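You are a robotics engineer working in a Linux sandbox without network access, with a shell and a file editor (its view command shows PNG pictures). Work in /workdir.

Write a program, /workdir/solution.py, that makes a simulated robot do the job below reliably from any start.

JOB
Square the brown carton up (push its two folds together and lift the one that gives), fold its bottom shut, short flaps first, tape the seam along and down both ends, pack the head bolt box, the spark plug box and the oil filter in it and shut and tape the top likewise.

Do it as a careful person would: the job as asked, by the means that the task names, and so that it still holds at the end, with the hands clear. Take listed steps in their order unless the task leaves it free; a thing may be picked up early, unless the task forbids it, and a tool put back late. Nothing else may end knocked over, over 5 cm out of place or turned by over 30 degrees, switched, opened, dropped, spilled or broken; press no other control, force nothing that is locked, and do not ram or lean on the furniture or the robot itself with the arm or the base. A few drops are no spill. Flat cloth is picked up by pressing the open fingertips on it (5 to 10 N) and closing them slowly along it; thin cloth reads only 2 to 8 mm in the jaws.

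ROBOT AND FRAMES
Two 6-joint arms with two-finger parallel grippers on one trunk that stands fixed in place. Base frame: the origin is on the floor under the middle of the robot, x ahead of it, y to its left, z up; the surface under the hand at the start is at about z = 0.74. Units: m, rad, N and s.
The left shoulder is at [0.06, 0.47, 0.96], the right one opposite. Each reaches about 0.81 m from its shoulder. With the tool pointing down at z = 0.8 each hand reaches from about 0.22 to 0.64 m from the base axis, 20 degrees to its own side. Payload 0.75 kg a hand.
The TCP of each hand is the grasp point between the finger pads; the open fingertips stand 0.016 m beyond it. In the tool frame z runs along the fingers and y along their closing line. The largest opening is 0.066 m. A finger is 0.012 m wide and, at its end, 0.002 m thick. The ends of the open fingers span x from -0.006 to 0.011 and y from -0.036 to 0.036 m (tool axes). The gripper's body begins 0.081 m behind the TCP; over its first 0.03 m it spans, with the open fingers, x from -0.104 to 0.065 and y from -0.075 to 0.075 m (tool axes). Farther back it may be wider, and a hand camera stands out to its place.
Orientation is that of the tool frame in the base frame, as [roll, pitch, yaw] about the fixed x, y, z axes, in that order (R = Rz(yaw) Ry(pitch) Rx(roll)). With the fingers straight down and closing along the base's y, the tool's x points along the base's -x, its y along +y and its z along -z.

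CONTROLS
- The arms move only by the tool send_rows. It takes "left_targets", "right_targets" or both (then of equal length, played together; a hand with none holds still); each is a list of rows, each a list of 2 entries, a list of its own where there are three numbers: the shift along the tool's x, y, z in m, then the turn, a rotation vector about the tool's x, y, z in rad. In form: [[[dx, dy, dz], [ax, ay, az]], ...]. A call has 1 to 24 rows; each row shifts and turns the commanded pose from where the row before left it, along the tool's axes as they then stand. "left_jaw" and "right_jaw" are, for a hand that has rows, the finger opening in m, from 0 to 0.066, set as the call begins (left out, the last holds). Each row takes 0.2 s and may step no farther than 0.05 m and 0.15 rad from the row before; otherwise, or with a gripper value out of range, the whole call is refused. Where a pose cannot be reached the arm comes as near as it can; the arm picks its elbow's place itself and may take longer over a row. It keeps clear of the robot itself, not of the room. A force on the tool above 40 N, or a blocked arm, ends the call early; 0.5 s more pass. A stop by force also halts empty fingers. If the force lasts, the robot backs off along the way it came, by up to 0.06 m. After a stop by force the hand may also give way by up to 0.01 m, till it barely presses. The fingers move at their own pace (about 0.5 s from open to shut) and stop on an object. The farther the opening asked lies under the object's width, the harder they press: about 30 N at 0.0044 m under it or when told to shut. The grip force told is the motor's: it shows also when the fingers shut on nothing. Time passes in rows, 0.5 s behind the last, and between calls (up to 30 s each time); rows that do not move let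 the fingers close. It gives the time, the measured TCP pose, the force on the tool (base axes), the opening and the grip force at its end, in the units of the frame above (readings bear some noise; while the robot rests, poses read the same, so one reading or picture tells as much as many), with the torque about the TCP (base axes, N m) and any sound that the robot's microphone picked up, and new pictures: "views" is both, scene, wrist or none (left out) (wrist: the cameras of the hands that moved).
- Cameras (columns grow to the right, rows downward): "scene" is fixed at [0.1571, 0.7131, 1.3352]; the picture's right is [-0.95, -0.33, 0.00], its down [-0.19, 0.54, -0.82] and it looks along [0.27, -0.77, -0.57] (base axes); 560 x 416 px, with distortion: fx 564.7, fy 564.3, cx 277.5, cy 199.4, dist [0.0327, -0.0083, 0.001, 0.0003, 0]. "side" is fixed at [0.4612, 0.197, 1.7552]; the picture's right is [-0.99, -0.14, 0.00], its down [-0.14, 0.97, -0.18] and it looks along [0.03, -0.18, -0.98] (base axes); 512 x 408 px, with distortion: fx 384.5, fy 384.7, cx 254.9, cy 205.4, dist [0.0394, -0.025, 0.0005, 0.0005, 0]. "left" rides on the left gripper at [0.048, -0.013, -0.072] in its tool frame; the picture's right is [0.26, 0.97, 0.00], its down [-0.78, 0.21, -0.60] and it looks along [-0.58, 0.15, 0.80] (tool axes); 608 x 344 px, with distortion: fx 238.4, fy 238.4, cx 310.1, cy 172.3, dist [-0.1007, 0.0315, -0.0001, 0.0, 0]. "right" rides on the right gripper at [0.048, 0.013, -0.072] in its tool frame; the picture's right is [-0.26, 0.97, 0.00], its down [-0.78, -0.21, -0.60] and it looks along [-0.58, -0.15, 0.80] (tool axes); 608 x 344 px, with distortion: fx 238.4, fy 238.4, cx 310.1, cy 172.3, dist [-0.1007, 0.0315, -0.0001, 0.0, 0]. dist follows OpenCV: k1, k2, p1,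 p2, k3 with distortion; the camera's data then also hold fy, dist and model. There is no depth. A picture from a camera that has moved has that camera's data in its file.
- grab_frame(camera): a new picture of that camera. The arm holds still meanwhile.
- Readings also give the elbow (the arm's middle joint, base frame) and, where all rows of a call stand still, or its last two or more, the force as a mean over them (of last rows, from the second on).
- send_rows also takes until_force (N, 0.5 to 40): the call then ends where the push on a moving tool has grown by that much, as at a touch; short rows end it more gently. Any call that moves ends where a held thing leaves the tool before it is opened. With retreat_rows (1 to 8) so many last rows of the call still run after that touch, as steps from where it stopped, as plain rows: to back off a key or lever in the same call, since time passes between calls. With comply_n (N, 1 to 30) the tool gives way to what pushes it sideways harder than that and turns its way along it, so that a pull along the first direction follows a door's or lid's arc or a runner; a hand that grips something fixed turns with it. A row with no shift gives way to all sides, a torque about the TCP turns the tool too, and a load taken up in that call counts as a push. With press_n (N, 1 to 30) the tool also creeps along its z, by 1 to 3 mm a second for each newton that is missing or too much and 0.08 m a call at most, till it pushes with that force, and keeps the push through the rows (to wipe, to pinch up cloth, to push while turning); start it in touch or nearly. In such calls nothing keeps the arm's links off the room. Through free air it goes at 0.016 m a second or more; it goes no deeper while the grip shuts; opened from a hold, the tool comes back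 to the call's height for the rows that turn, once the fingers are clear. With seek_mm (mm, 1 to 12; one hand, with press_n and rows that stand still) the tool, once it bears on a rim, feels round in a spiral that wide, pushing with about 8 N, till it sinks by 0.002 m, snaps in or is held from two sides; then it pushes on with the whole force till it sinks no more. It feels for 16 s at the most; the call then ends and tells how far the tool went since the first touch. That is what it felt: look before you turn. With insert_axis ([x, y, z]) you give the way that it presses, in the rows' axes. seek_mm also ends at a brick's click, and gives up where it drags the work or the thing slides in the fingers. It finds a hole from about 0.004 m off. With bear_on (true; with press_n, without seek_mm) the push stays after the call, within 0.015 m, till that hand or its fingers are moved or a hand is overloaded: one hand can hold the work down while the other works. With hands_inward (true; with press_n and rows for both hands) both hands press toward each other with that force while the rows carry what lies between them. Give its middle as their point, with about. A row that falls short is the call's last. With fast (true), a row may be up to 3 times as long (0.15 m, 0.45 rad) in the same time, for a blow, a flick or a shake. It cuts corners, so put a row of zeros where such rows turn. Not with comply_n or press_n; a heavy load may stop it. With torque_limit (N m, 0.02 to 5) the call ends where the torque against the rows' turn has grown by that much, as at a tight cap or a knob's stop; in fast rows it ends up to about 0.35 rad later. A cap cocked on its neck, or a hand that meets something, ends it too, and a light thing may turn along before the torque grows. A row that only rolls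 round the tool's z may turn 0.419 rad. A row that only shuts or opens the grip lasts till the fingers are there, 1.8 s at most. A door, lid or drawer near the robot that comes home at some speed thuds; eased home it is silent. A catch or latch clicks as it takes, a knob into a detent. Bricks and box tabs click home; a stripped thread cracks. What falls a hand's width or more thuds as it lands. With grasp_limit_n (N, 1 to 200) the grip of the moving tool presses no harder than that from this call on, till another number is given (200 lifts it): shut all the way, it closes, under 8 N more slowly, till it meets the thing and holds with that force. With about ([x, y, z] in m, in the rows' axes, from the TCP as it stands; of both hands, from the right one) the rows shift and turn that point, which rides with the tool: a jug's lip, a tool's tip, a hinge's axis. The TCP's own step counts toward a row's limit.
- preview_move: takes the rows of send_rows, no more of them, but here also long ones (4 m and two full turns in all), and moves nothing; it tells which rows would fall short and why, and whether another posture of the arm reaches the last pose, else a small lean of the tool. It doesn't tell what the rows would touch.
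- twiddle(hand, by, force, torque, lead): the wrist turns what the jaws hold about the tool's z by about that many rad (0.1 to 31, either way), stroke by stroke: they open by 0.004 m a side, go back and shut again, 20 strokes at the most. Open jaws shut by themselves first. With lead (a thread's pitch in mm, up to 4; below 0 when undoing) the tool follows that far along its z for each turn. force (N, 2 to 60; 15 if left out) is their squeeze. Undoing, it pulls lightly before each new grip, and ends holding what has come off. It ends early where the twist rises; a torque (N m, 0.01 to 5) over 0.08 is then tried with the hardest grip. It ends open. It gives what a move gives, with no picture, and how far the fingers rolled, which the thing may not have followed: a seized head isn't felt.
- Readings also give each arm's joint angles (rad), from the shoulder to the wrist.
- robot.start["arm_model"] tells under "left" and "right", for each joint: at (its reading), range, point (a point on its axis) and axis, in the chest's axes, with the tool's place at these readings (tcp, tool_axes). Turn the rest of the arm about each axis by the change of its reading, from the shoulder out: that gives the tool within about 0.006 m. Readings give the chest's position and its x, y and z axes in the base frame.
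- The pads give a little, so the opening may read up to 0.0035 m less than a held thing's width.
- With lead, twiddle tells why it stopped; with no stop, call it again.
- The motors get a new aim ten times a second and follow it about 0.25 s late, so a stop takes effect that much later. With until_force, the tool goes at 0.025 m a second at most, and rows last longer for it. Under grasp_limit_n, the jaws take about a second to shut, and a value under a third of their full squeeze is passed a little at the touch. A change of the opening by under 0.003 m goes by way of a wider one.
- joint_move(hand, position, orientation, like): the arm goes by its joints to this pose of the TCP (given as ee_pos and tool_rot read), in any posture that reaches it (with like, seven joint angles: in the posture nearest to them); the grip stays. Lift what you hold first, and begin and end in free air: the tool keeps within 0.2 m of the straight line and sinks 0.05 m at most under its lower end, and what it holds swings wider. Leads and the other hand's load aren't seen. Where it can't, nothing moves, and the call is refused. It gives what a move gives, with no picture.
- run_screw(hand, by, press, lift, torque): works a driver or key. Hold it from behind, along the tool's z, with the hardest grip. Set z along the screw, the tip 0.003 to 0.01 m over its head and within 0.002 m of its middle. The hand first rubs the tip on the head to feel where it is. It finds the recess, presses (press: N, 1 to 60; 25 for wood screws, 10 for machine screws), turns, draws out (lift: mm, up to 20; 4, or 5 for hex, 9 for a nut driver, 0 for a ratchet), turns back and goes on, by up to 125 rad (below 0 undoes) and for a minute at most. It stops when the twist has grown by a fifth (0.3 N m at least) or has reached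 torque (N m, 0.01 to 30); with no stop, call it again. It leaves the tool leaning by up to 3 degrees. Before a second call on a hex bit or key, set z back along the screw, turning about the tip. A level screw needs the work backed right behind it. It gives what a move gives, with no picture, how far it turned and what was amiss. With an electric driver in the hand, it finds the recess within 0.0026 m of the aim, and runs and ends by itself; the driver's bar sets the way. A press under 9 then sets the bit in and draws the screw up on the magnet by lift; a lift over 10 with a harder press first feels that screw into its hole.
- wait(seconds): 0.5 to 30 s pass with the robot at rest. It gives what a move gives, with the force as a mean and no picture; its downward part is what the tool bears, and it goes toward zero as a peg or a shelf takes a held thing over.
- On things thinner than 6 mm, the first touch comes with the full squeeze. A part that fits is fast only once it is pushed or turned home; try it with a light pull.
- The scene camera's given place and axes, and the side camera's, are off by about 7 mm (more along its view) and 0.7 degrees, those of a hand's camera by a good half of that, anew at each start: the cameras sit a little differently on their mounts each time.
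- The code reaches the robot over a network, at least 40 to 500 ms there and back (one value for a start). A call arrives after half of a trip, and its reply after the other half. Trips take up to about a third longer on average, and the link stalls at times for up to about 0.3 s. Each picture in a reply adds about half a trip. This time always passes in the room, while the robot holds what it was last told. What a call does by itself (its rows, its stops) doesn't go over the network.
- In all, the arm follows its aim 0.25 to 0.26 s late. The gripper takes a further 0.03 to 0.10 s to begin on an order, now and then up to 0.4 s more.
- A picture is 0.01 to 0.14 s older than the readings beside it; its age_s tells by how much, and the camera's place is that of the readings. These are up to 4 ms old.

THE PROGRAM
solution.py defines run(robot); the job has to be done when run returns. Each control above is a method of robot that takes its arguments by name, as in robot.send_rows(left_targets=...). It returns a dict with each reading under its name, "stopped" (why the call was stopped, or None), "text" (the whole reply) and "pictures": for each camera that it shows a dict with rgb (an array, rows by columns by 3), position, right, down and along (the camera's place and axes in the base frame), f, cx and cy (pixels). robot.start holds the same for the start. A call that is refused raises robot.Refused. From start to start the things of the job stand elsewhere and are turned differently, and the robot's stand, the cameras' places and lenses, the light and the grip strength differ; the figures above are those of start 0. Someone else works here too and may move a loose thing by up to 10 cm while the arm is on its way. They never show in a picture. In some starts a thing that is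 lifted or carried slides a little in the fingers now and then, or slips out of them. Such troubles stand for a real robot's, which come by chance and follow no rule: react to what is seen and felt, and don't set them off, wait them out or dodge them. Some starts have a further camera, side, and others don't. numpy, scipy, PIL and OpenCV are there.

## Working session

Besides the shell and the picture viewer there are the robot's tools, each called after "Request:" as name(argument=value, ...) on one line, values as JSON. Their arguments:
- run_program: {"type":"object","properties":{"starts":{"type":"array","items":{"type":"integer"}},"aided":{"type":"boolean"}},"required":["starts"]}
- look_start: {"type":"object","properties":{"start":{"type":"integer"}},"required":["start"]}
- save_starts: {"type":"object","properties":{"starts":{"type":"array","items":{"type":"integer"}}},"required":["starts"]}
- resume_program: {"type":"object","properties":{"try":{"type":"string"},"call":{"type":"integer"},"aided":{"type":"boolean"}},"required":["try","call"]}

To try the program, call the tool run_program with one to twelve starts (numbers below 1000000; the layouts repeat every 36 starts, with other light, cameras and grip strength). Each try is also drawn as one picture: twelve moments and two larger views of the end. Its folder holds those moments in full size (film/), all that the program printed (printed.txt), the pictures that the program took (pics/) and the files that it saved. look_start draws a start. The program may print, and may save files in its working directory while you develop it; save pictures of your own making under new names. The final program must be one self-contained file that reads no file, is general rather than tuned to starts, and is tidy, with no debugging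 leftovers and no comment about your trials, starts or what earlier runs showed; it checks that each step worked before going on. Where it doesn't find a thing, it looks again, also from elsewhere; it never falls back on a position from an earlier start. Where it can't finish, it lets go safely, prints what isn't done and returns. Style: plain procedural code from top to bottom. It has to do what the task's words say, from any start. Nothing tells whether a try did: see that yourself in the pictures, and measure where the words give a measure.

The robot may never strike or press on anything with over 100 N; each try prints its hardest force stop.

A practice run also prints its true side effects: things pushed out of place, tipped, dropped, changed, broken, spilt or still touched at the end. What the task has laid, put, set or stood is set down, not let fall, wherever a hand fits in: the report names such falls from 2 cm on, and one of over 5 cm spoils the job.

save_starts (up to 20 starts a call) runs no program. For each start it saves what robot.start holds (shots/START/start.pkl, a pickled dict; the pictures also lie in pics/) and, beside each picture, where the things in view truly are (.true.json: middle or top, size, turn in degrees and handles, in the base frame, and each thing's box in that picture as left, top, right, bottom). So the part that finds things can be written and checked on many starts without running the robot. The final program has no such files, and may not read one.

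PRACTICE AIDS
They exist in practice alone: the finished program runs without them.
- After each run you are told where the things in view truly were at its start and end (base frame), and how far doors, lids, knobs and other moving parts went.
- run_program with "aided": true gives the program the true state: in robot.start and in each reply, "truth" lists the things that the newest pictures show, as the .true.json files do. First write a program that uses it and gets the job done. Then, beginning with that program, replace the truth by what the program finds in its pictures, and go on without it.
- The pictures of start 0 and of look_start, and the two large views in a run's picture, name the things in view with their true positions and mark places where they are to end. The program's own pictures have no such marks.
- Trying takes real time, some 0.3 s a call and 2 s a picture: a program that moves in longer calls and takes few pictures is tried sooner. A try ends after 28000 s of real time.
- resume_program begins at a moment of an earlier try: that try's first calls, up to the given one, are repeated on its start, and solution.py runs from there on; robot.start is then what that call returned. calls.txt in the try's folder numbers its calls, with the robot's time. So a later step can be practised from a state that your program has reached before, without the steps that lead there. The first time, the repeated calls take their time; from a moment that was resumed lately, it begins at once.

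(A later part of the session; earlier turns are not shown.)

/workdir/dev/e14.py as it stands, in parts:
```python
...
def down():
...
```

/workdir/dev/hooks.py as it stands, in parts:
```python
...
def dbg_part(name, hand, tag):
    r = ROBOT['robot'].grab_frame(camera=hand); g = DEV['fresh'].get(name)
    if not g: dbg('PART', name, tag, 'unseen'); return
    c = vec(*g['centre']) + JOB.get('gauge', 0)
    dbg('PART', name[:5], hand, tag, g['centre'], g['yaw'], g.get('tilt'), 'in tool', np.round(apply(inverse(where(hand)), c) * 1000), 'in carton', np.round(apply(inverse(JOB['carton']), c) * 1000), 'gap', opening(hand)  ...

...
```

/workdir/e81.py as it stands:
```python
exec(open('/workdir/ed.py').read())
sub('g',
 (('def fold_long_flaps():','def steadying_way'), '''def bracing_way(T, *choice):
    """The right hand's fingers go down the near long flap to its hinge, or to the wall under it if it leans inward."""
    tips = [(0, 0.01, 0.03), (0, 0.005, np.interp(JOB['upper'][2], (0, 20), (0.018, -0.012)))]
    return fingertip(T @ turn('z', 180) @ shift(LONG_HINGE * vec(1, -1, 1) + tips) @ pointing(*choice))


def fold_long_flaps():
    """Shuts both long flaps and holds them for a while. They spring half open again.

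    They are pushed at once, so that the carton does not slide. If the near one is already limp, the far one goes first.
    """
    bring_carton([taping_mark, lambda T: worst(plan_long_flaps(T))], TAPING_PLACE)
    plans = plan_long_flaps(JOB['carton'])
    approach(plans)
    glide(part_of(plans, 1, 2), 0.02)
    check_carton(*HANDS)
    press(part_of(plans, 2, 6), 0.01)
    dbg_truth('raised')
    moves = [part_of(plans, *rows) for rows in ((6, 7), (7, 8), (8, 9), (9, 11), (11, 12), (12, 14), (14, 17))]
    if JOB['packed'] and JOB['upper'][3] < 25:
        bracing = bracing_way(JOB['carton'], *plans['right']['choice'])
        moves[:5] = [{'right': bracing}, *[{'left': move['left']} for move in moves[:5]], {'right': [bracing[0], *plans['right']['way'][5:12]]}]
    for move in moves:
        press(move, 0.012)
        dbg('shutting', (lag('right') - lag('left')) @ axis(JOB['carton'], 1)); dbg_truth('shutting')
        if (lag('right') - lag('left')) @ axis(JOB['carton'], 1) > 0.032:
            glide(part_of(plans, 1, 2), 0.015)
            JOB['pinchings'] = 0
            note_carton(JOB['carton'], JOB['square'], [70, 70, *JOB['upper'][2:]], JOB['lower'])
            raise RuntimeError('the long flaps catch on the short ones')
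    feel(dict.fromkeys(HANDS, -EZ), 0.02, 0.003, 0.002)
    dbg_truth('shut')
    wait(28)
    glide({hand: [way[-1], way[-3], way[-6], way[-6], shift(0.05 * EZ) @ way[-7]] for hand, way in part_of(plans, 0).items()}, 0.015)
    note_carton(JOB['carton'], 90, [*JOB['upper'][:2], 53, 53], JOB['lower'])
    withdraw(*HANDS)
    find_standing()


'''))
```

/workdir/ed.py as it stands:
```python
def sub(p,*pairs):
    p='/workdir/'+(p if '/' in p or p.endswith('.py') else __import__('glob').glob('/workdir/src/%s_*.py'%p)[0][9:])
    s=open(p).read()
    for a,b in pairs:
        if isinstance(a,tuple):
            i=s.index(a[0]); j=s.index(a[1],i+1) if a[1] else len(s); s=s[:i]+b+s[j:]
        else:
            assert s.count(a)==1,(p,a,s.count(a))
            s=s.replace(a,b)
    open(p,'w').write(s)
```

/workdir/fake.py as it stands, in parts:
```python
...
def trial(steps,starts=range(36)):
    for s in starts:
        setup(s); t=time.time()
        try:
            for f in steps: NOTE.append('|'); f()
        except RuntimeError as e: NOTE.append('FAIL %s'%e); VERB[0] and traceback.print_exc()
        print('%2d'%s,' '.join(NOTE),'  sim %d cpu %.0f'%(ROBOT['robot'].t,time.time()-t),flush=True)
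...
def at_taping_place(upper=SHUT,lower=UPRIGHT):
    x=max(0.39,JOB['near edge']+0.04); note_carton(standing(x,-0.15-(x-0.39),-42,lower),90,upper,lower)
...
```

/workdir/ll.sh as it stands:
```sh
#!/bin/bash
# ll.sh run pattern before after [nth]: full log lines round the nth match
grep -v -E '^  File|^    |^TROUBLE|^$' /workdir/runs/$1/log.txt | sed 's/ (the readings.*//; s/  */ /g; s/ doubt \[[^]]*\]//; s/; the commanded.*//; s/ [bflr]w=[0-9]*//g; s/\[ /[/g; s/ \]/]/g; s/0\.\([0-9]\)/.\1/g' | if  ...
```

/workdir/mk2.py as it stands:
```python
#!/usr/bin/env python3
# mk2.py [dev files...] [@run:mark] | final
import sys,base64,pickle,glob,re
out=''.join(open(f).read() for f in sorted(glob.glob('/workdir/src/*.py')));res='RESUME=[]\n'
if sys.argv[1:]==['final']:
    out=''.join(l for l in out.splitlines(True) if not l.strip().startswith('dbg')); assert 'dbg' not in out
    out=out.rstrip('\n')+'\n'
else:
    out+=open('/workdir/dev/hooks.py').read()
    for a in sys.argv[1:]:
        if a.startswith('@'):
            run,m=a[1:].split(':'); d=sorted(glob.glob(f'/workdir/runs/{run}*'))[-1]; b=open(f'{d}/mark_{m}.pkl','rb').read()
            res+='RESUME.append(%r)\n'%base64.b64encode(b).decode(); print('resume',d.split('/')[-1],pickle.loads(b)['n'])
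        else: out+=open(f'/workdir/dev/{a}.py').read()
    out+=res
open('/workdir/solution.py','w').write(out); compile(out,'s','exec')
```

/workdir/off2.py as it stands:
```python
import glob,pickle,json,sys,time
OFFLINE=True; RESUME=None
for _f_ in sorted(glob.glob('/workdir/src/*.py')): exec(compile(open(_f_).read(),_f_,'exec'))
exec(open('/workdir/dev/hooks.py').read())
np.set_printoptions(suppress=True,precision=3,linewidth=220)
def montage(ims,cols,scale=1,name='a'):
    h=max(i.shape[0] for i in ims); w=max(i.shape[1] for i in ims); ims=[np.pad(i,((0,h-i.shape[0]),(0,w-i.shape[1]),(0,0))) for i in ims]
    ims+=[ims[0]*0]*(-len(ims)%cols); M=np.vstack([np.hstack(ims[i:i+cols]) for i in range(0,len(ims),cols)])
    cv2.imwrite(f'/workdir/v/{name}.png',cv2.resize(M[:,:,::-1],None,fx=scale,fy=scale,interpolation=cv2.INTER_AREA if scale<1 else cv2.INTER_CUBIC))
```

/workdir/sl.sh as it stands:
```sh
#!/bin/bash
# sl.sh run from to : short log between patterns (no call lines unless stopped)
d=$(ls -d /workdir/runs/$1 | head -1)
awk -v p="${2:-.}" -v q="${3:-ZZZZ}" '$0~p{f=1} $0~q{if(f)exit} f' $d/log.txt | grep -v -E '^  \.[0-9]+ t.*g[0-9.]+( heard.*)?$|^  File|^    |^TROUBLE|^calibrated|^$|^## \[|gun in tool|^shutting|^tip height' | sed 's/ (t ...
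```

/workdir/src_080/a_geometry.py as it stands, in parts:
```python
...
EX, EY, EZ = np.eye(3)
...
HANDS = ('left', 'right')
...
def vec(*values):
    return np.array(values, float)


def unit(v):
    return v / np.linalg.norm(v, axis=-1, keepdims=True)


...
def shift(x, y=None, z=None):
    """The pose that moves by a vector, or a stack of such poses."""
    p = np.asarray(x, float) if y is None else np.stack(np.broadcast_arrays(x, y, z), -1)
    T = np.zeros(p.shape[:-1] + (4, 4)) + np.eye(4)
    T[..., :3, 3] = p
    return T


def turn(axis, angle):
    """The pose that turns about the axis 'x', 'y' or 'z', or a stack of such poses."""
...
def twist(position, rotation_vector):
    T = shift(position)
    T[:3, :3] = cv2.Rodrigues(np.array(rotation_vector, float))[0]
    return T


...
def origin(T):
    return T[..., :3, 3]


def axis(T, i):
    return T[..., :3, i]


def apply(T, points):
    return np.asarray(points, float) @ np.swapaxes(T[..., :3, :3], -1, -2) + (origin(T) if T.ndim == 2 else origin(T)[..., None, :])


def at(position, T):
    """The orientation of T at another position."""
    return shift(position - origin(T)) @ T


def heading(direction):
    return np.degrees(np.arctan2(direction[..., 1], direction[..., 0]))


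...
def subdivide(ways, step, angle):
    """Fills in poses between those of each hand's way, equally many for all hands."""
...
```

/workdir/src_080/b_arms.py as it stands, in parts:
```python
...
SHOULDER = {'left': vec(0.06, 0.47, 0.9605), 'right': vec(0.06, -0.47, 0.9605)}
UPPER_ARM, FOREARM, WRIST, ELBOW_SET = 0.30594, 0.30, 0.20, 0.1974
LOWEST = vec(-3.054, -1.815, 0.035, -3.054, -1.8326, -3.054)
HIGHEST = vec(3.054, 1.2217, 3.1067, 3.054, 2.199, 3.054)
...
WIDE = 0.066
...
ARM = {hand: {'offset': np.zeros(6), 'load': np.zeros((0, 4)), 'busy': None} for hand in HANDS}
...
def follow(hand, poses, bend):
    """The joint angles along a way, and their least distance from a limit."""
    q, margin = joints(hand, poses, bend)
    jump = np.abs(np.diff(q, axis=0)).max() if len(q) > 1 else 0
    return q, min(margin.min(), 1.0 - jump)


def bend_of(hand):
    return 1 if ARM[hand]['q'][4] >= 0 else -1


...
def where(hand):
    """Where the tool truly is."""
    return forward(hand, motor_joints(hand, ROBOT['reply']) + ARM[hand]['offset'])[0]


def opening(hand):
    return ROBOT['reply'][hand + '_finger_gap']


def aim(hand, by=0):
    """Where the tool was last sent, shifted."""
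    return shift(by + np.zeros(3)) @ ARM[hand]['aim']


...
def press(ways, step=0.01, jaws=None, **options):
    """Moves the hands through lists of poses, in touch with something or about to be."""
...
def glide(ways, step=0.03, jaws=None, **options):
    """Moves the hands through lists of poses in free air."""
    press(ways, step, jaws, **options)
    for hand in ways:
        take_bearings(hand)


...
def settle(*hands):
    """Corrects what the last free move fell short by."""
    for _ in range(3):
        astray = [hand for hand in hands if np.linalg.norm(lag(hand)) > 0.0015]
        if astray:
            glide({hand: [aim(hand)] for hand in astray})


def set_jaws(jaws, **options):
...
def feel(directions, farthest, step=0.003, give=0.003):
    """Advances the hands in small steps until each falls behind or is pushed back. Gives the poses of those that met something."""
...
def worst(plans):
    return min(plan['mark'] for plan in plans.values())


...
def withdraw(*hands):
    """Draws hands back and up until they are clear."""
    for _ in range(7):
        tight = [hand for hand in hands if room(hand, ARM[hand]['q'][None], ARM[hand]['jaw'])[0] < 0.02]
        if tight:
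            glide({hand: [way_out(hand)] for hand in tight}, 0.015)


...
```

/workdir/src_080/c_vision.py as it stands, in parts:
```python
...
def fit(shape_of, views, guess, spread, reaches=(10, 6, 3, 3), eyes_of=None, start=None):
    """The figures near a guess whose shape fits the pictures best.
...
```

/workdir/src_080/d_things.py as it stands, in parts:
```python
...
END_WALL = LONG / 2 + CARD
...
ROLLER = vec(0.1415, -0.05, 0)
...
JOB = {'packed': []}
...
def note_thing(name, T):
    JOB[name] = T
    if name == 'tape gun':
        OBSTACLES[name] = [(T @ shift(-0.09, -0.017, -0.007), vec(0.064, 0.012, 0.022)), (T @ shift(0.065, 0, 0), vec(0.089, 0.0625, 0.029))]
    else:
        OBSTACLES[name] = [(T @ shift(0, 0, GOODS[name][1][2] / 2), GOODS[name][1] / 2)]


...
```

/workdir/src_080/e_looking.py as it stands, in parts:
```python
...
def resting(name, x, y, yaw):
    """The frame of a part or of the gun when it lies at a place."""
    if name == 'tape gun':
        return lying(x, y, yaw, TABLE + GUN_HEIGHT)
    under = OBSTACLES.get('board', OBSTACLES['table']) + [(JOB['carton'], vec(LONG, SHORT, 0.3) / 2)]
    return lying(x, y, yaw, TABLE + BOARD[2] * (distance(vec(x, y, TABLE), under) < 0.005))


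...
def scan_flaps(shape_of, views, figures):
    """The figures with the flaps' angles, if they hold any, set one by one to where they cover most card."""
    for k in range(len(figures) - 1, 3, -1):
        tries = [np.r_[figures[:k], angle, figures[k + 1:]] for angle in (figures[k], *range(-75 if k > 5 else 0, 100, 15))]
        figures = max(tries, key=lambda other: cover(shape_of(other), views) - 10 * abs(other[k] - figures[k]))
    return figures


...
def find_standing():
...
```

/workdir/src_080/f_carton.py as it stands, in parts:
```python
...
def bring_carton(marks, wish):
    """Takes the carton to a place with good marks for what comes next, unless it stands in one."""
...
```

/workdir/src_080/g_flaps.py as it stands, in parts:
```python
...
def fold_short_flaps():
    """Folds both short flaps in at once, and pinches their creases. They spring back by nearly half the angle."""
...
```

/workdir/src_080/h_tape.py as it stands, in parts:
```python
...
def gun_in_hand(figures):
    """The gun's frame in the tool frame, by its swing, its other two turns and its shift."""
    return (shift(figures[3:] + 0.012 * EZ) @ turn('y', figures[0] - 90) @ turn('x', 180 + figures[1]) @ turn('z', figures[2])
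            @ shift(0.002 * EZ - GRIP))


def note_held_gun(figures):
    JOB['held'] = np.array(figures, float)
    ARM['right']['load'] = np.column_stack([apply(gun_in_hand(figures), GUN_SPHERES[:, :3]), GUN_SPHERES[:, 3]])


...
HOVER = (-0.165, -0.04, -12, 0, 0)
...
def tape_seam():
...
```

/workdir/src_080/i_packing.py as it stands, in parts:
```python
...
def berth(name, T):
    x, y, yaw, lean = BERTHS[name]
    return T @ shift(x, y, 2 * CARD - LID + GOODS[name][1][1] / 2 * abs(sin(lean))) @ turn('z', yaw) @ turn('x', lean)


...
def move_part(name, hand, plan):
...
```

View /tmp/v.jpg

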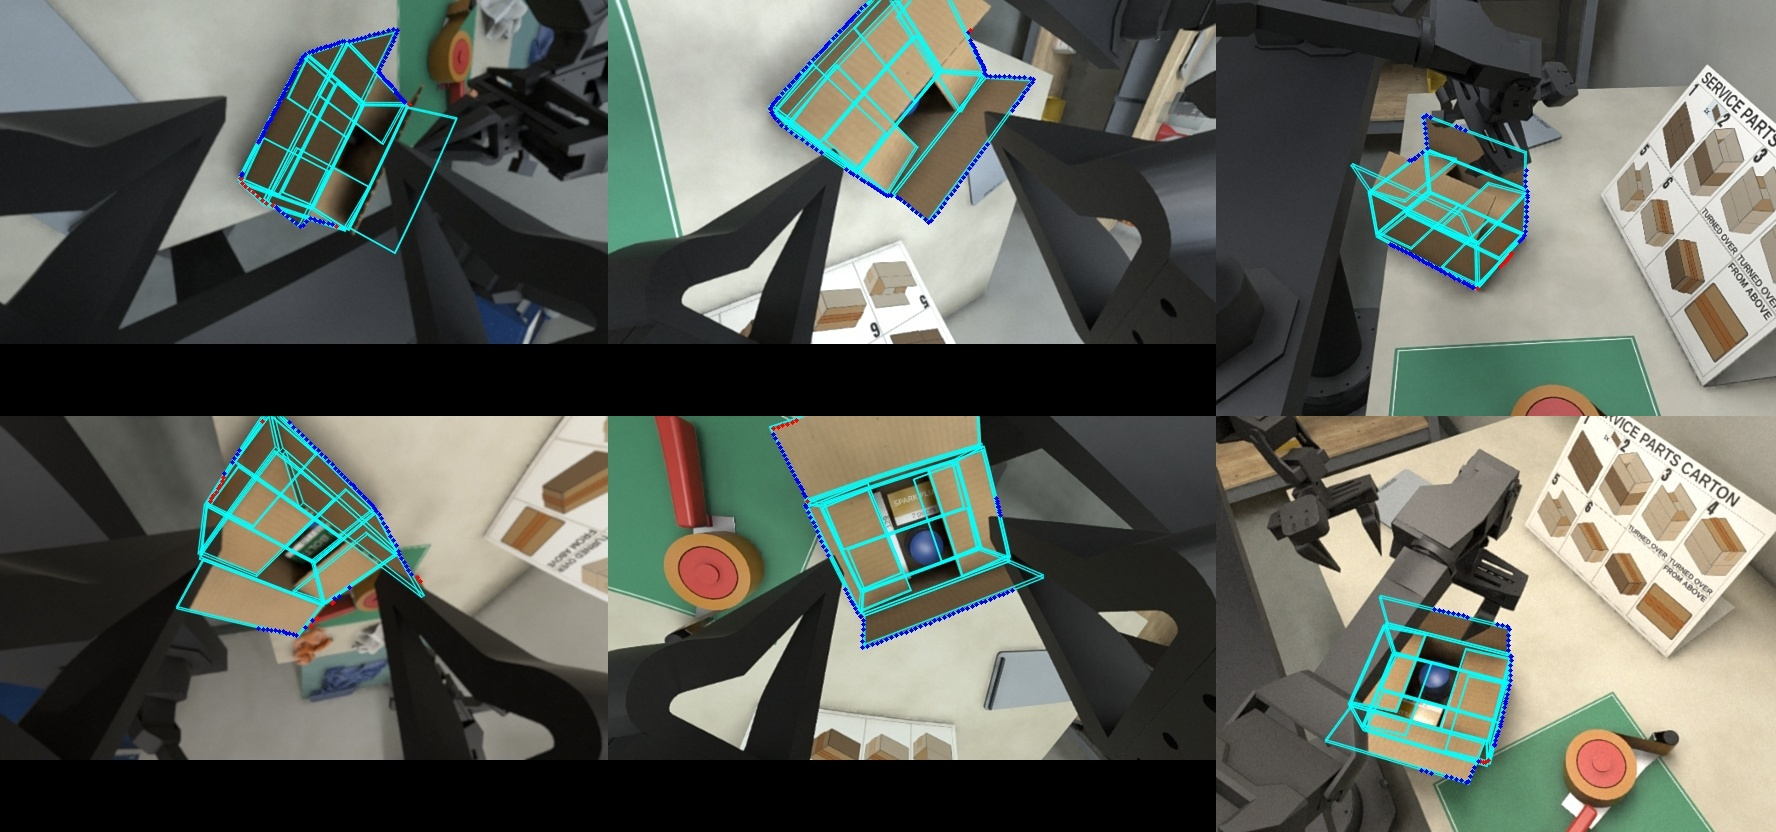

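```bash
cd /workdir; NB=1 W=190 ./sl.sh 080_start59 'MARK s8' 'MARK tape9' | grep -vE '^(LAST|THING|HELD|approach|place|CHECK)' | head -50;  ./ll.sh 080_start48 'CARTON . 0.39 -0.185 -62.561' 0 2 | cut -c1-250; ./ll.sh 080_start48 'CARTON . 0.358 -0.21 -35.485' 0 2 | cut -c1-250
```

```text
MARK s8 624 real 2214 s cpu 162
gripped 0.008228 0.007457
## carried (0.452 -0.144 0.792) -46 90 bT=-54 fT=0 lT=0 rT=0
## set 1 (0.452 -0.144 0.792) -46 90 bT=-54 fT=0 lT=0 rT=0
CARTON [ 0.41 -0.203 -44.428 92.482 -2.259 3.589 -52.497 0.675] share 0.9462 fits 2
## (0.451 -0.144 0.792) -45 90 bT=-54 fT=0 lT=0 rT=0
gripped 0.00247 0.01105
## carried (0.431 -0.115 0.792) -43 90 bT=-54 fT=0 lT=0 rT=0
## set 1 (0.431 -0.115 0.792) -43 90 bT=-54 fT=0 lT=0 rT=0
CARTON [ 0.389 -0.173 -42.231 92.111 1.135 0.35 -53.781 0.474] share 0.9682 fits 2
## (0.431 -0.114 0.792) -43 90 bT=-54 fT=0 lT=0 rT=0
## pinched [133, 161] (0.432 -0.117 0.792) -44 90 bT=-54 fT=0 lT=134 rT=161
## pinched [153, 161] (0.432 -0.117 0.792) -43 90 bT=-54 fT=0 lT=157 rT=161
## pinched [153, 161] (0.432 -0.117 0.792) -43 90 bT=-54 fT=0 lT=157 rT=161
## pinched [153, 161] (0.432 -0.117 0.792) -43 90 bT=-54 fT=0 lT=158 rT=161
CARTON [ 0.386 -0.17 -42.723 92.153 89.96 85.999 -53.479 -0.21 ] share 0.9055 fits 2
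## (0.429 -0.111 0.792) -44 90 bT=-54 fT=0 lT=98 rT=98
## raised (0.431 -0.109 0.792) -44 90 bT=-2 fT=1 lT=98 rT=98
## shut (0.431 -0.109 0.792) -44 90 bT=90 fT=90 lT=98 rT=98
CARTON [ 0.389 -0.167 -43.09 91.515 88.819 83.541 50.354 53.365] share 0.9551 fits 2
## (0.431 -0.11 0.792) -44 90 bT=51 fT=53 lT=98 rT=98
MARK longs9 726 real 2563 s cpu 171
## gripped (0.431 -0.11 0.792) -44 90 bT=51 fT=53 lT=98 rT=98
 .738 t1591 r [ 0.297 -0.576 0.883] e[-103 2 -146] r[ 0 -7 0] F[1 0 5] g0.0 stopped in row 9 (right hand): the held thing left the tool; the commanded pose is now the measured one
!! a move was cut short: stopped in row 9 (right hand): the held thing left the tool; the commanded pose is now the measured one
CARTON [ 0.388 -0.168 -43. 91.733 89.357 83.876 50.648 52.254] share 0.9815 fits 2
## (0.431 -0.11 0.792) -44 90 bT=51 fT=53 lT=98 rT=98
MARK longs9 743 real 2605 s cpu 173
## gripped (0.431 -0.11 0.792) -44 90 bT=51 fT=53 lT=98 rT=98
## hover (0.431 -0.11 0.792) -44 90 bT=51 fT=53 lT=98 rT=98
MARK gun9 762 real 2656 s cpu 173
## straddled (0.431 -0.11 0.792) -44 90 bT=90 fT=90 lT=98 rT=98
## settled (0.431 -0.11 0.792) -44 90 bT=90 fT=90 lT=98 rT=98
```

```bash
cd /workdir; python3 - <<'EOF'
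s=open('e81.py').read()
s=s.replace("JOB['pinchings'] = 0","JOB['short flaps down'] = False")
s=s.replace("""    withdraw(*HANDS)
    find_standing()

""","""    withdraw(*HANDS)
    find_standing()
    if JOB['upper'][2:].min() < 38:
        raise RuntimeError('the long flaps are not folded in')

""")
s+='''
sub('g',
 ("""    if JOB['upper'][:2].min() > 82:
        return
    bring_carton([taping_mark, lambda T: worst(plan_short""","    bring_carton([taping_mark, lambda T: worst(plan_short"),
 ("""    if JOB['upper'][:2].min() < 78:
        raise RuntimeError('the short flaps do not stay down')
""",""))
sub('j',
 ("""    fold_short_flaps()
    tape_seam()
""","""    if not JOB['short flaps down']:
        fold_short_flaps()
        if JOB['upper'][:2].min() < 75:
            fold_short_flaps()
        JOB['short flaps down'] = True
    tape_seam()
    JOB['short flaps down'] = False
"""),
 ("range(5)","range(7)"))
sub('d',("JOB = {'packed': []}","JOB = {'packed': [], 'short flaps down': False}"))
sub('e',
 ("""        figures, doubt, share = max(results, key=lambda result: result[2])
        dbg_carton""","""        figures, doubt, share = max(results, key=lambda result: result[2])
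        scanned = scan_flaps(shape_of, latest, figures)
        if (np.abs(scanned - figures)[6:] > 20).any():
            other = fit(shape_of, latest, scanned, spread, (16, 8, 4, 3))
            figures, doubt, share = other if other[2] > share - 0.03 else (figures, doubt, share)
        dbg_carton"""))
sub('h',
 ("def roller_way(T, stations, held):",'''def tipped_within_reach(poses, pivots):
    """Tips the right tool's poses about pivots, as far as it takes to keep the elbow from straightening."""
    wrists = origin(poses) - WRIST * axis(poses, 2)
    outward = wrists - SHOULDER['right']
    poles = np.cross(unit(outward), wrists - pivots)
    turns = poles * (np.maximum(np.linalg.norm(outward, axis=1) - 0.597, 0) / (poles * poles).sum(1))[:, None]
    return np.array([twist(pivot, spin) @ shift(-pivot) @ pose for pivot, spin, pose in zip(pivots, turns, poses)])


def roller_way(T, stations, held):'''),
 ("ROLLING = END_WALL",'''def roller_poses(stations, beside=0):
    """The roller's way at the carton for the gun as it hangs now."""
    poses = roller_way(JOB['carton'] @ shift(0, beside, 0), stations, JOB['held'])
    return tipped_within_reach(poses, apply(poses @ gun_in_hand(JOB['held']), [ROLLER])[:, 0])


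ROLLING = END_WALL'''),
 ("roller_way(JOB['carton'], stations, JOB['held'])}, 0.02)","roller_poses(stations)}, 0.02)"),
 ("roller_way(JOB['carton'] @ shift(0, JOB['steer'], 0), stations, JOB['held'])","roller_poses(stations, JOB['steer'])"),
 ("roller_way(JOB['carton'], [HOVER], JOB['held'])","roller_poses([HOVER])"))
sub('i',
 (("# How far a loaded wrist","def grip_on"),"""# How far from its shoulder a loaded wrist may be, and how far out each part may be lifted.
LADEN_REACH = 0.567
LEVER = {'head bolt box': 0.575, 'spark plug box': 0.65, 'oil filter': 0.62}


"""),
 (("def excess(","def berth("),\'\'\'def excess(hand, name, T):
    """By what level step the tool is too far from the shoulder to bear a part."""
    d = origin(T) - WRIST * axis(T, 2) - SHOULDER[hand]
    level = d * vec(1, 1, 0)
    over = np.maximum(np.linalg.norm(level, axis=-1) - np.sqrt(LADEN_REACH ** 2 - d[..., 2] ** 2),
                      np.linalg.norm((origin(T) - SHOULDER[hand])[..., :2], axis=-1) - LEVER[name])
    return unit(level) * np.maximum(over, 0)[..., None]


def dragged(hand, name, start):
    """The tool's pose from which a part can be lifted, after it has been dragged there, lengthwise if that helps."""
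    if not excess(hand, name, start).any():
        return start
    along, across = np.mgrid[-0.18:0.181:0.01, -0.1:0.101:0.01].reshape(2, -1)
    sideways = unit(axis(start, 1) * vec(1, 1, 0))
    poses = shift(np.outer(along, np.cross(EZ, sideways)) + np.outer(across, sideways)) @ start
    costs = 0.3 * np.abs(along) + np.abs(across) + 2 * np.maximum(np.abs(across) - 0.025, 0)
    return poses[(costs + 10 * np.linalg.norm(excess(hand, name, poses), axis=1)).argmin()]


def carrying_way(hand, name, start, end, way_round, height):
    """Down to the tool's pose `start`, along the table if that is far off, up, across while turning, and down to `end`."""
    lifting = dragged(hand, name, start)
    turning = (heading(axis(end, 1)) - heading(axis(start, 1))) % 360 - 360 * way_round
    places = np.linspace(origin(lifting), origin(end), 7) * vec(1, 1, 0) + height * EZ
    across = at(places, turn('z', np.linspace(0, turning, 7)) @ np.array([start] * 4 + [turn('z', -turning) @ end] * 3))
    return np.concatenate([shift(0, 0, vec(0.09, 0.045, 0)) @ start, [lifting], shift(-excess(hand, name, across)) @ across, [end]])


\'\'\'),
 ("carrying_way('right', start","carrying_way('right', name, start"),
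 ("carrying_way('left', start","carrying_way('left', name, start"),
 ("excess('left', way[1])","excess('left', name, way[1])"),
 ("excess('left', poses(","excess('left', name, poses("),
 ("excess('left', plan[","excess('left', name, plan["),
 (("def set_down(","def move_part("),\'\'\'def release(hand):
    """Lowers a part until it is felt to rest on something, and lets go of it."""
    feel({hand: -EZ}, 0.03, 0.003, 0.002)
    dbg_part(ARM[hand]['busy'], hand, 'down')
    set_jaws({hand: min(opening(hand) + 0.012, WIDE)})
    ARM[hand].update(busy=None, load=np.zeros((0, 4)))


def set_down(hand, pose):
    """Sets a part down at the tool's pose, and lifts the hand."""
    above = aim(hand)
    name, width = ARM[hand]['busy'], opening(hand)
    glide({hand: [shift(0.085 * EZ) @ pose]}, 0.015)
    settle(hand)
    press({hand: [shift(0.012 * EZ) @ pose]}, 0.008)
    if opening(hand) < width - 0.01 or width < 0.01:
        raise RuntimeError('the %s has slipped out of the fingers' % name)
    release(hand)
    glide({hand: [shift(0.03 * EZ) @ pose, above]}, 0.012)
    dbg_part(name, hand, 'left')


def take_part_back(hand):
    """Sets a part down where it was lifted, or right here if it is as good as down."""
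    way, name = JOB['carrying way'], ARM[hand]['busy']
    if where(hand)[2, 3] < way[3, 2, 3] + 0.012:
        release(hand)
        glide({hand: [aim(hand, 0.05 * EZ)]}, 0.012)
    else:
        nearest = 4 + np.linalg.norm(origin(way[4:11]) - origin(aim(hand)), axis=1).argmin()
        glide({hand: [aim(hand, (way[4] - aim(hand))[2, 3] * EZ), *way[nearest:3:-1]]}, 0.015)
        set_down(hand, way[3])
    note_thing(name, resting(name, *origin(aim(hand))[:2], heading(axis(aim(hand), 1)) + 90))


\'\'\'))
'''
open('e81.py','w').write(s)
EOF
grep -n "excess\|LADEN" src/*.py | grep -v "^src/i_"; head -c 300 e81.py >/dev/null; python3 e81.py 2>&1 | tail -5
```

```text
  File "<stdin>", line 42
    ("def roller_way(T, stations, held):",'''def tipped_within_reach(poses, pivots):
                                             ^^^
SyntaxError: invalid syntax
```

```bash
cd /workdir; sed -i "s/JOB\['pinchings'\] = 0/JOB['short flaps down'] = False/" e81.py; python3 e81.py; cat > e81b.py <<'EOF'
exec(open('/workdir/ed.py').read())
sub('g',
 ("""    withdraw(*HANDS)
    find_standing()


def steadying_way""","""    withdraw(*HANDS)
    find_standing()
    if JOB['upper'][2:].min() < 38:
        raise RuntimeError('the long flaps are not folded in')


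def steadying_way"""),
 ("""    if JOB['upper'][:2].min() > 82:
        return
    bring_carton([taping_mark, lambda T: worst(plan_short""","    bring_carton([taping_mark, lambda T: worst(plan_short"),
 ("""    if JOB['upper'][:2].min() < 78:
        raise RuntimeError('the short flaps do not stay down')
""",""))
sub('j',
 ("""    fold_short_flaps()
    tape_seam()
""","""    if not JOB['short flaps down']:
        fold_short_flaps()
        if JOB['upper'][:2].min() < 75:
            fold_short_flaps()
        JOB['short flaps down'] = True
    tape_seam()
    JOB['short flaps down'] = False
"""),
 ("range(5)","range(7)"))
sub('d',("JOB = {'packed': []}","JOB = {'packed': [], 'short flaps down': False}"))
sub('e',
 ("""        figures, doubt, share = max(results, key=lambda result: result[2])
        dbg_carton""","""        figures, doubt, share = max(results, key=lambda result: result[2])
        scanned = scan_flaps(shape_of, latest, figures)
        if (np.abs(scanned - figures)[6:] > 20).any():
            other = fit(shape_of, latest, scanned, spread, (16, 8, 4, 3))
            figures, doubt, share = other if other[2] > share - 0.03 else (figures, doubt, share)
        dbg_carton"""))
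sub('h',
 ("def roller_way(T, stations, held):",'''def tipped_within_reach(poses, pivots):
    """Tips the right tool's poses about pivots, as far as it takes to keep the elbow from straightening."""
    wrists = origin(poses) - WRIST * axis(poses, 2)
    outward = wrists - SHOULDER['right']
    poles = np.cross(unit(outward), wrists - pivots)
    turns = poles * (np.maximum(np.linalg.norm(outward, axis=1) - 0.597, 0) / (poles * poles).sum(1))[:, None]
    return np.array([twist(pivot, spin) @ shift(-pivot) @ pose for pivot, spin, pose in zip(pivots, turns, poses)])


def roller_way(T, stations, held):'''),
 ("ROLLING = END_WALL",'''def roller_poses(stations, beside=0):
    """The roller's way at the carton, for the gun as it hangs now."""
    poses = roller_way(JOB['carton'] @ shift(0, beside, 0), stations, JOB['held'])
    return tipped_within_reach(poses, apply(poses @ gun_in_hand(JOB['held']), [ROLLER])[:, 0])


ROLLING = END_WALL'''),
 ("roller_way(JOB['carton'], stations, JOB['held'])}, 0.02)","roller_poses(stations)}, 0.02)"),
 ("roller_way(JOB['carton'] @ shift(0, JOB['steer'], 0), stations, JOB['held'])","roller_poses(stations, JOB['steer'])"),
 ("roller_way(JOB['carton'], [HOVER], JOB['held'])","roller_poses([HOVER])"))
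sub('i',
 (("# How far a loaded wrist","def grip_on"),"""# How far from its shoulder a loaded wrist may be, and how far out each part may be lifted.
LADEN_REACH = 0.567
LEVER = {'head bolt box': 0.575, 'spark plug box': 0.65, 'oil filter': 0.62}


"""),
 (("def excess(","def berth("),'''def excess(hand, name, T):
    """By what level step the tool is too far from the shoulder to bear a part."""
    d = origin(T) - WRIST * axis(T, 2) - SHOULDER[hand]
    level = d * vec(1, 1, 0)
    over = np.maximum(np.linalg.norm(level, axis=-1) - np.sqrt(LADEN_REACH ** 2 - d[..., 2] ** 2),
                      np.linalg.norm((origin(T) - SHOULDER[hand])[..., :2], axis=-1) - LEVER[name])
    return unit(level) * np.maximum(over, 0)[..., None]


def dragged(hand, name, start):
    """The tool's pose from which a part can be lifted, after it has been dragged there, lengthwise if that helps."""
    if not excess(hand, name, start).any():
        return start
    along, across = np.mgrid[-0.18:0.181:0.01, -0.1:0.101:0.01].reshape(2, -1)
    sideways = unit(axis(start, 1) * vec(1, 1, 0))
    poses = shift(np.outer(along, np.cross(EZ, sideways)) + np.outer(across, sideways)) @ start
    costs = 0.3 * np.abs(along) + np.abs(across) + 2 * np.maximum(np.abs(across) - 0.025, 0)
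    return poses[(costs + 10 * np.linalg.norm(excess(hand, name, poses), axis=1)).argmin()]


def carrying_way(hand, name, start, end, way_round, height):
    """Down to the tool's pose `start`, along the table if that is far off, up, across while turning, and down to `end`."""
    lifting = dragged(hand, name, start)
    turning = (heading(axis(end, 1)) - heading(axis(start, 1))) % 360 - 360 * way_round
    places = np.linspace(origin(lifting), origin(end), 7) * vec(1, 1, 0) + height * EZ
    across = at(places, turn('z', np.linspace(0, turning, 7)) @ np.array([start] * 4 + [turn('z', -turning) @ end] * 3))
    return np.concatenate([shift(0, 0, vec(0.09, 0.045, 0)) @ start, [lifting], shift(-excess(hand, name, across)) @ across, [end]])


'''),
 ("carrying_way('right', start","carrying_way('right', name, start"),
 ("carrying_way('left', start","carrying_way('left', name, start"),
 ("excess('left', way[1])","excess('left', name, way[1])"),
 ("excess('left', poses(","excess('left', name, poses("),
 ("excess('left', plan[","excess('left', name, plan["),
 (("def set_down(","def move_part("),'''def release(hand):
    """Lowers a part until it is felt to rest on something, and lets go of it."""
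    feel({hand: -EZ}, 0.03, 0.003, 0.002)
    dbg_part(ARM[hand]['busy'], hand, 'down')
    set_jaws({hand: min(opening(hand) + 0.012, WIDE)})
    ARM[hand].update(busy=None, load=np.zeros((0, 4)))


def set_down(hand, pose):
    """Sets a part down at the tool's pose, and lifts the hand."""
    above = aim(hand)
    name, width = ARM[hand]['busy'], opening(hand)
    glide({hand: [shift(0.085 * EZ) @ pose]}, 0.015)
    settle(hand)
    press({hand: [shift(0.012 * EZ) @ pose]}, 0.008)
    if opening(hand) < width - 0.01 or width < 0.01:
        raise RuntimeError('the %s has slipped out of the fingers' % name)
    release(hand)
    glide({hand: [shift(0.03 * EZ) @ pose, above]}, 0.012)
    dbg_part(name, hand, 'left')


def take_part_back(hand):
    """Sets a part down where it was lifted, or right here if it is as good as down."""
    way, name = JOB['carrying way'], ARM[hand]['busy']
    if where(hand)[2, 3] < way[3, 2, 3] + 0.012:
        release(hand)
        glide({hand: [aim(hand, 0.05 * EZ)]}, 0.012)
    else:
        nearest = 4 + np.linalg.norm(origin(way[4:11]) - origin(aim(hand)), axis=1).argmin()
        glide({hand: [aim(hand, (way[4] - aim(hand))[2, 3] * EZ), *way[nearest:3:-1]]}, 0.015)
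        set_down(hand, way[3])
    note_thing(name, resting(name, *origin(aim(hand))[:2], heading(axis(aim(hand), 1)) + 90))


'''))
EOF
python3 e81b.py && ./mk2.py && cat f6.py && cat ff.sh && sed -n 1,80p fake.py; grep -n "dbg_part\|def dbg_gun" -A7 dev/hooks.py | head -40
```

```text
exec(open('/workdir/fake.py').read())
def packall():
    for n in GOODS: NOTE.append(n[:1]); pack(n)
def stood(): JOB.pop('tube',None); skip_to_standing()
starts=[int(a) for a in sys.argv[2:]] or range(36)
trial([square_up,stand_up,shut_and_tape,turn_over,make_ready_for_packing,packall,shut_and_tape],list(starts)[int(sys.argv[1])::2])
#!/bin/bash
cd /workdir; export OMP_NUM_THREADS=1; (timeout ${2:-560} python3 $1 0 > v/f0.txt 2>&1 & timeout ${2:-560} python3 $1 1 > v/f1.txt 2>&1; wait); sort -n v/f0.txt v/f1.txt
exec(open('/workdir/off2.py').read())
LAY=pickle.load(open('/workdir/layouts.pkl','rb'))
VERB=[False]; NOTE=[]
def dbg(*a):
    if a and a[0]=='approach': NOTE.append('/'.join('%.1f'%m for m,_ in a[1].values()))
    if a and a[0]=='drag': NOTE.append('drag>%s'%(None if a[3] is None else '%.2f,%.2f,%d'%tuple(a[3])))
    if VERB[0]: print(*[_f(x) for x in a])
def dbg_reply(paths):
    c,r=spheres('left',ARM['left']['q'][None],ARM['left']['jaw']); d=(distance_to_arm(c,'right')-r).min()
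    if d<0.005: NOTE.append('ARMS%d'%(d*1000))
def dbg_truth(*a,**k): pass
def command_for(hand,q,drag): return forward(hand,q)[0]
class FakeRobot:
    def __init__(s):
        s.q={h:joints(h,shift(0.33,0.42*SIDE[h],1.06)@pointing(0,80),1)[0] for h in HANDS}; s.jaw={h:WIDE for h in HANDS}; s.t=0; s.n=0; s.start=s.reply()
    def reply(s):
        r=dict(stopped=None,text='\nheard: rip snap\n',clock=s.t); s.n+=1
        for h in HANDS:
            T=forward(h,s.q[h])[0]; r.update({h+'_joint angles':np.insert(s.q[h],2,0),h+'_ee_pos':origin(T),h+'_tool_rot':Rotation.from_matrix(T[:3,:3]).as_euler('xyz'),h+'_finger_gap':s.jaw[h],h+'_ft_force':np.zeros(3)})
        return r
    def send_rows(s,**k):
        for h in HANDS:
            if h+'_targets' in k: s.q[h]=ARM[h]['q'].copy(); n=len(k[h+'_targets'])
            if h+'_jaw' in k: s.jaw[h]=k[h+'_jaw']
        s.t+=0.2*n+0.8; return s.reply()
    def joint_move(s,**k): s.t+=2; return s.reply()
    def wait(s,seconds): s.t+=seconds; return s.reply()
def feel(directions,farthest,*a,**k):
    press({h:[aim(h,0.006*d)] for h,d in directions.items()}); return {h:aim(h) for h in directions}
def lag(hand): return 0.004*axis(aim(hand),2)*vec(1,1,0)/max(np.linalg.norm(axis(aim(hand),2)[:2]),0.1)
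def settle(*h): pass
def take(name): ROBOT['robot'].t+=2; return dict(name=name,q=ARM[name]['q'] if name in HANDS else None,mount=shift(0.048,0,-0.072))
def eye(view): return forward(view['name'],view['q'])[0]@view['mount']
def roller_place(): return apply(inverse(JOB['carton']) @ where('right') @ gun_in_hand(JOB['held']), ROLLER) * vec(-1, 0, 1) - LID * EZ
def find_carton(shape_of,guesses,spread):
    views=[]
    for hand in HANDS:
        if not ARM[hand]['busy']: views.append(look(hand,origin(JOB['carton'])+0.02*EZ,0.33,views,steep=0.15))
    return np.array(guesses[0],float)
def break_open(plans,along): return feel_table(plans,{'left':0,'right':0.008})
def check_carton(*c): pass
def find_thing(name,hand,views=()):
    return [look(hand,origin(JOB[name]),0.27)]
LEAF={s:place_of(lying(x,y,w)@shift(-0.1065,0,0)) for s,(x,y,w) in {34:(0.694,-0.026,-15),26:(0.702,-0.167,-7),8:(0.749,-0.194,12),3:(0.761,-0.162,-7),25:(0.761,-0.117,-4),14:(0.751,-0.272,-1)}.items()}
BASE=dict(OBSTACLES)
def setup(s):
    L=LAY[s]; JOB.clear(); JOB['packed']=[]; OBSTACLES.clear(); OBSTACLES.update(BASE); NOTE.clear()
    for h in HANDS: ARM[h].update(load=np.zeros((0,4)),busy=None)
    start_arms(FakeRobot()); note_tube([*L['carton'],2])
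    note_leaflet(lying(*LEAF.get(s,(0.66,-0.15,0))),0.44)
    b=lying(*L['spark plug box']); OBSTACLES['board']=[(b@shift(0,0,0),BOARD*vec(0.5,0.53,1))]
    for n in list(GOODS)+['tape gun']: note_thing(n,resting(n,*L[n]))
    JOB['near edge']=pickle.load(open('/workdir/edges.pkl','rb'))[s]
def trial(steps,starts=range(36)):
    for s in starts:
        setup(s); t=time.time()
        try:
            for f in steps: NOTE.append('|'); f()
        except RuntimeError as e: NOTE.append('FAIL %s'%e); VERB[0] and traceback.print_exc()
        print('%2d'%s,' '.join(NOTE),'  sim %d cpu %.0f'%(ROBOT['robot'].t,time.time()-t),flush=True)
def dbg_gun(*a): pass
_dbg0=dbg
def dbg(*a):
    if a and a[0]=='place' and a[1] is not None: NOTE.append('@%.2f,%.2f,%d m%.1f n%d'%(*a[1],a[2],a[3]))
    if a and a[0]=='handing' and a[2] is not None: NOTE.append('>%.2f,%.2f,%d'%tuple(a[2]))
    if a and a[0]=='lowering': NOTE.append('low%.1f,%d,%.2f'%(a[1],*a[2][:2]))
    _dbg0(*a)
_open=opening
WIDTH=[0.0216]
def opening(hand): return _open(hand) if _open(hand)>0 else WIDTH[0]
def check_thing(name,hand): WIDTH[0]=0.0216 if name=='tape gun' else GOODS[name][1][1]-0.002; return np.eye(4)
def dbg_part(*a): pass
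def measure_held_gun(*a): return True
def tape_is_on(): return True
def pinched_angle(hand): return 160
def at_taping_place(upper=SHUT,lower=UPRIGHT):
    x=max(0.39,JOB['near edge']+0.04); note_carton(standing(x,-0.15-(x-0.39),-42,lower),90,upper,lower)
def skip_to_standing():
    x,y,yaw=STOOD[NOW[0]]; note_carton(standing(x,y,yaw,UPRIGHT),85,UPRIGHT,UPRIGHT)
NOW=[0]; _setup=setup
98:def dbg_gun(tag):
99-    dbg_truth(tag); g = DEV['fresh'].get('red tape gun')
100-    if not g: return
101-    W = where('right'); c, h = vec(*g['centre']), vec(*g['handles'][0]); I = inverse(W)
102-    s = '   gun in tool c %s h %s' % (np.round(apply(I, c) * 1000), np.round(apply(I, h) * 1000))
103-    if 'held' in JOB:
104-        G = W @ gun_in_hand(JOB['held']); C = inverse(JOB['carton'])
105-        u = axis(JOB['carton'], 0); d = unit(c - h); y = unit(u - d * (u @ d)); a = np.arctan2(0.017, 0.094); gx = d * np.cos(a) - y * np.sin(a); gy = d * np.sin(a) + y * np.cos(a); ro = c + 0.1415 * gx - 0.05 * gy
--
113:def dbg_part(name, hand, tag):
114-    r = ROBOT['robot'].grab_frame(camera=hand); g = DEV['fresh'].get(name)
115-    if not g: dbg('PART', name, tag, 'unseen'); return
116-    c = vec(*g['centre']) + JOB.get('gauge', 0)
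117-    dbg('PART', name[:5], hand, tag, g['centre'], g['yaw'], g.get('tilt'), 'in tool', np.round(apply(inverse(where(hand)), c) * 1000), 'in carton', np.round(apply(inverse(JOB['carton']), c) * 1000), 'gap', opening(hand) * 1000)
118-
119-def dbg_resume(robot):
120-    if dbg_begin(robot): del STEPS[:DEV['step']]
```

```bash
cd /workdir; python3 - <<'EOF'
exec(open('/workdir/ed.py').read())
sub('d',("JOB = {'packed': [], 'short flaps down': False}","JOB = {'packed': []}"))
sub('j',("if not JOB['short flaps down']:","if not JOB.get('short flaps down'):"))
EOF
./mk2.py; cat > f9.py <<'EOF'
exec(open('/workdir/fake.py').read())
SW=[25]
def measure_held_gun(*a):
    h=JOB['held'].copy(); h[0]=SW[0]; note_held_gun(h); return True
_press=press
M=[9]
def press(ways,*a,**k):
    if 'right' in ways and ARM['right']['busy']=='tape gun':
        w=subdivide({'right':[aim('right')]+list(ways['right'])},0.01,0.06)['right']; q,m=follow('right',w,bend_of('right'))
        if m<0.15: NOTE.append('%s%.2f:j%d'%(sys._getframe(1).f_code.co_name[:2]+sys._getframe(2).f_code.co_name[:9],m,np.minimum(q-LOWEST-vec(0,0,0.36,0,0,0),HIGHEST-q).min(0).argmin()))
    return _press(ways,*a,**k)
def a(): JOB.pop('tube',None); at_taping_place(np.array([90,90,53,53.])); tape_seam()
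for SW[0] in ((22,),(52,))[int(sys.argv[1])]:
    print('swing',SW[0]); trial([a],[0,2,5,9,12,17,21,26,30])
EOF
./ff.sh f9.py 250 | cut -c1-330
```

```text
 0 | 1.0 1.0 low0.6,-6,0.08   sim 143 cpu 1
 0 | 1.0 gllay_tape0.14:j2 1.0 rotape_near0.14:j2 rotape_near0.14:j2 rotape_near0.15:j2 rotape_near0.14:j2 rotape_top0.14:j2 rotape_far_0.14:j2 rotape_far_0.15:j2 rotape_far_0.15:j2 rotape_far_0.15:j2 rotape_far_0.14:j2 rotape_far_0.14:j2 low1.0,-12,0.00   sim 144 cpu 1
swing 22
swing 52
 2 | 0.5 gltake_gun0.14:j5 gltake_gun0.14:j5 1.0 low0.2,9,0.04 glput_gun_b0.05:j4 glput_gun_b0.06:j5 putape_seam0.06:j5   sim 145 cpu 1
 2 | 0.5 gltake_gun0.14:j5 gltake_gun0.14:j5 gllay_tape0.14:j2 1.0 rotape_near0.14:j2 rotape_near0.14:j2 rotape_near0.15:j2 rotape_near0.14:j2 rotape_top0.14:j2 rotape_far_0.14:j2 rotape_far_0.15:j2 rotape_far_0.15:j2 rotape_far_0.15:j2 rotape_far_0.14:j2 rotape_far_0.14:j2 low0.4,-15,0.00 glput_gun_b0.13:j5 glput_gun_b0.13:j5 p
 5 | 0.6 1.0 low0.8,-15,0.17   sim 142 cpu 1
 5 | 0.6 gllay_tape0.14:j2 1.0 rotape_near0.14:j2 rotape_near0.14:j2 rotape_near0.15:j2 rotape_near0.14:j2 rotape_top0.14:j2 rotape_far_0.14:j2 rotape_far_0.15:j2 rotape_far_0.15:j2 rotape_far_0.15:j2 rotape_far_0.14:j2 rotape_far_0.14:j2 low0.7,-15,0.00   sim 143 cpu 1
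 9 | 0.6 1.0 low0.1,3,0.17 glput_gun_b0.02:j4 glput_gun_b0.04:j5 putape_seam0.03:j5   sim 147 cpu 1
 9 | 0.6 gllay_tape0.14:j2 1.0 rotape_near0.14:j2 rotape_near0.14:j2 rotape_near0.15:j2 rotape_near0.14:j2 rotape_top0.14:j2 rotape_far_0.14:j2 rotape_far_0.15:j2 rotape_far_0.15:j2 rotape_far_0.15:j2 rotape_far_0.14:j2 rotape_far_0.14:j2 low0.4,-15,0.04 glput_gun_b0.11:j5 glput_gun_b0.11:j5 putape_seam0.11:j5   sim 143 cpu 1
12 | 1.0 1.0 low1.0,0,0.12   sim 146 cpu 0
12 | 1.0 gllay_tape0.14:j2 1.0 rotape_near0.14:j2 rotape_near0.14:j2 rotape_near0.15:j2 rotape_near0.14:j2 rotape_top0.14:j2 rotape_far_0.14:j2 rotape_far_0.15:j2 rotape_far_0.15:j2 rotape_far_0.15:j2 rotape_far_0.14:j2 rotape_far_0.14:j2 low0.8,0,0.08   sim 146 cpu 1
17 | 1.0 1.0 low0.7,3,0.12   sim 147 cpu 1
17 | 1.0 gllay_tape0.14:j2 1.0 rotape_near0.14:j2 rotape_near0.14:j2 rotape_near0.15:j2 rotape_near0.14:j2 rotape_top0.14:j2 rotape_far_0.14:j2 rotape_far_0.15:j2 rotape_far_0.15:j2 rotape_far_0.15:j2 rotape_far_0.14:j2 rotape_far_0.14:j2 low0.6,0,0.08   sim 147 cpu 1
21 | 0.9 1.0 low0.7,0,0.12   sim 148 cpu 1
21 | 0.9 gllay_tape0.14:j2 1.0 rotape_near0.14:j2 rotape_near0.14:j2 rotape_near0.15:j2 rotape_near0.14:j2 rotape_top0.14:j2 rotape_far_0.14:j2 rotape_far_0.15:j2 rotape_far_0.15:j2 rotape_far_0.15:j2 rotape_far_0.14:j2 rotape_far_0.14:j2 low0.6,0,0.08   sim 148 cpu 1
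26 | 1.0 1.0 low0.2,3,0.04 glput_gun_b0.08:j5 glput_gun_b0.08:j5 putape_seam0.07:j5   sim 148 cpu 1
26 | 1.0 gllay_tape0.14:j2 1.0 rotape_near0.14:j2 rotape_near0.14:j2 rotape_near0.15:j2 rotape_near0.14:j2 rotape_top0.14:j2 rotape_far_0.14:j2 rotape_far_0.15:j2 rotape_far_0.15:j2 rotape_far_0.15:j2 rotape_far_0.14:j2 rotape_far_0.14:j2 low0.2,0,0.00 glput_gun_b0.05:j5 glput_gun_b0.05:j5 putape_seam0.05:j5   sim 145 cpu 1
30 | 1.0 1.0 low0.0,0,0.12 glput_gun_b0.01:j4 glput_gun_b0.08:j5 putape_seam0.07:j5   sim 144 cpu 1
30 | 1.0 gllay_tape0.14:j2 1.0 rotape_near0.14:j2 rotape_near0.14:j2 rotape_near0.15:j2 rotape_near0.14:j2 rotape_top0.14:j2 rotape_far_0.14:j2 rotape_far_0.15:j2 rotape_far_0.15:j2 rotape_far_0.15:j2 rotape_far_0.14:j2 rotape_far_0.14:j2 low0.1,0,0.12 glput_gun_b0.05:j4 glput_gun_b0.10:j5 putape_seam0.10:j5   sim 145 cpu 1
```

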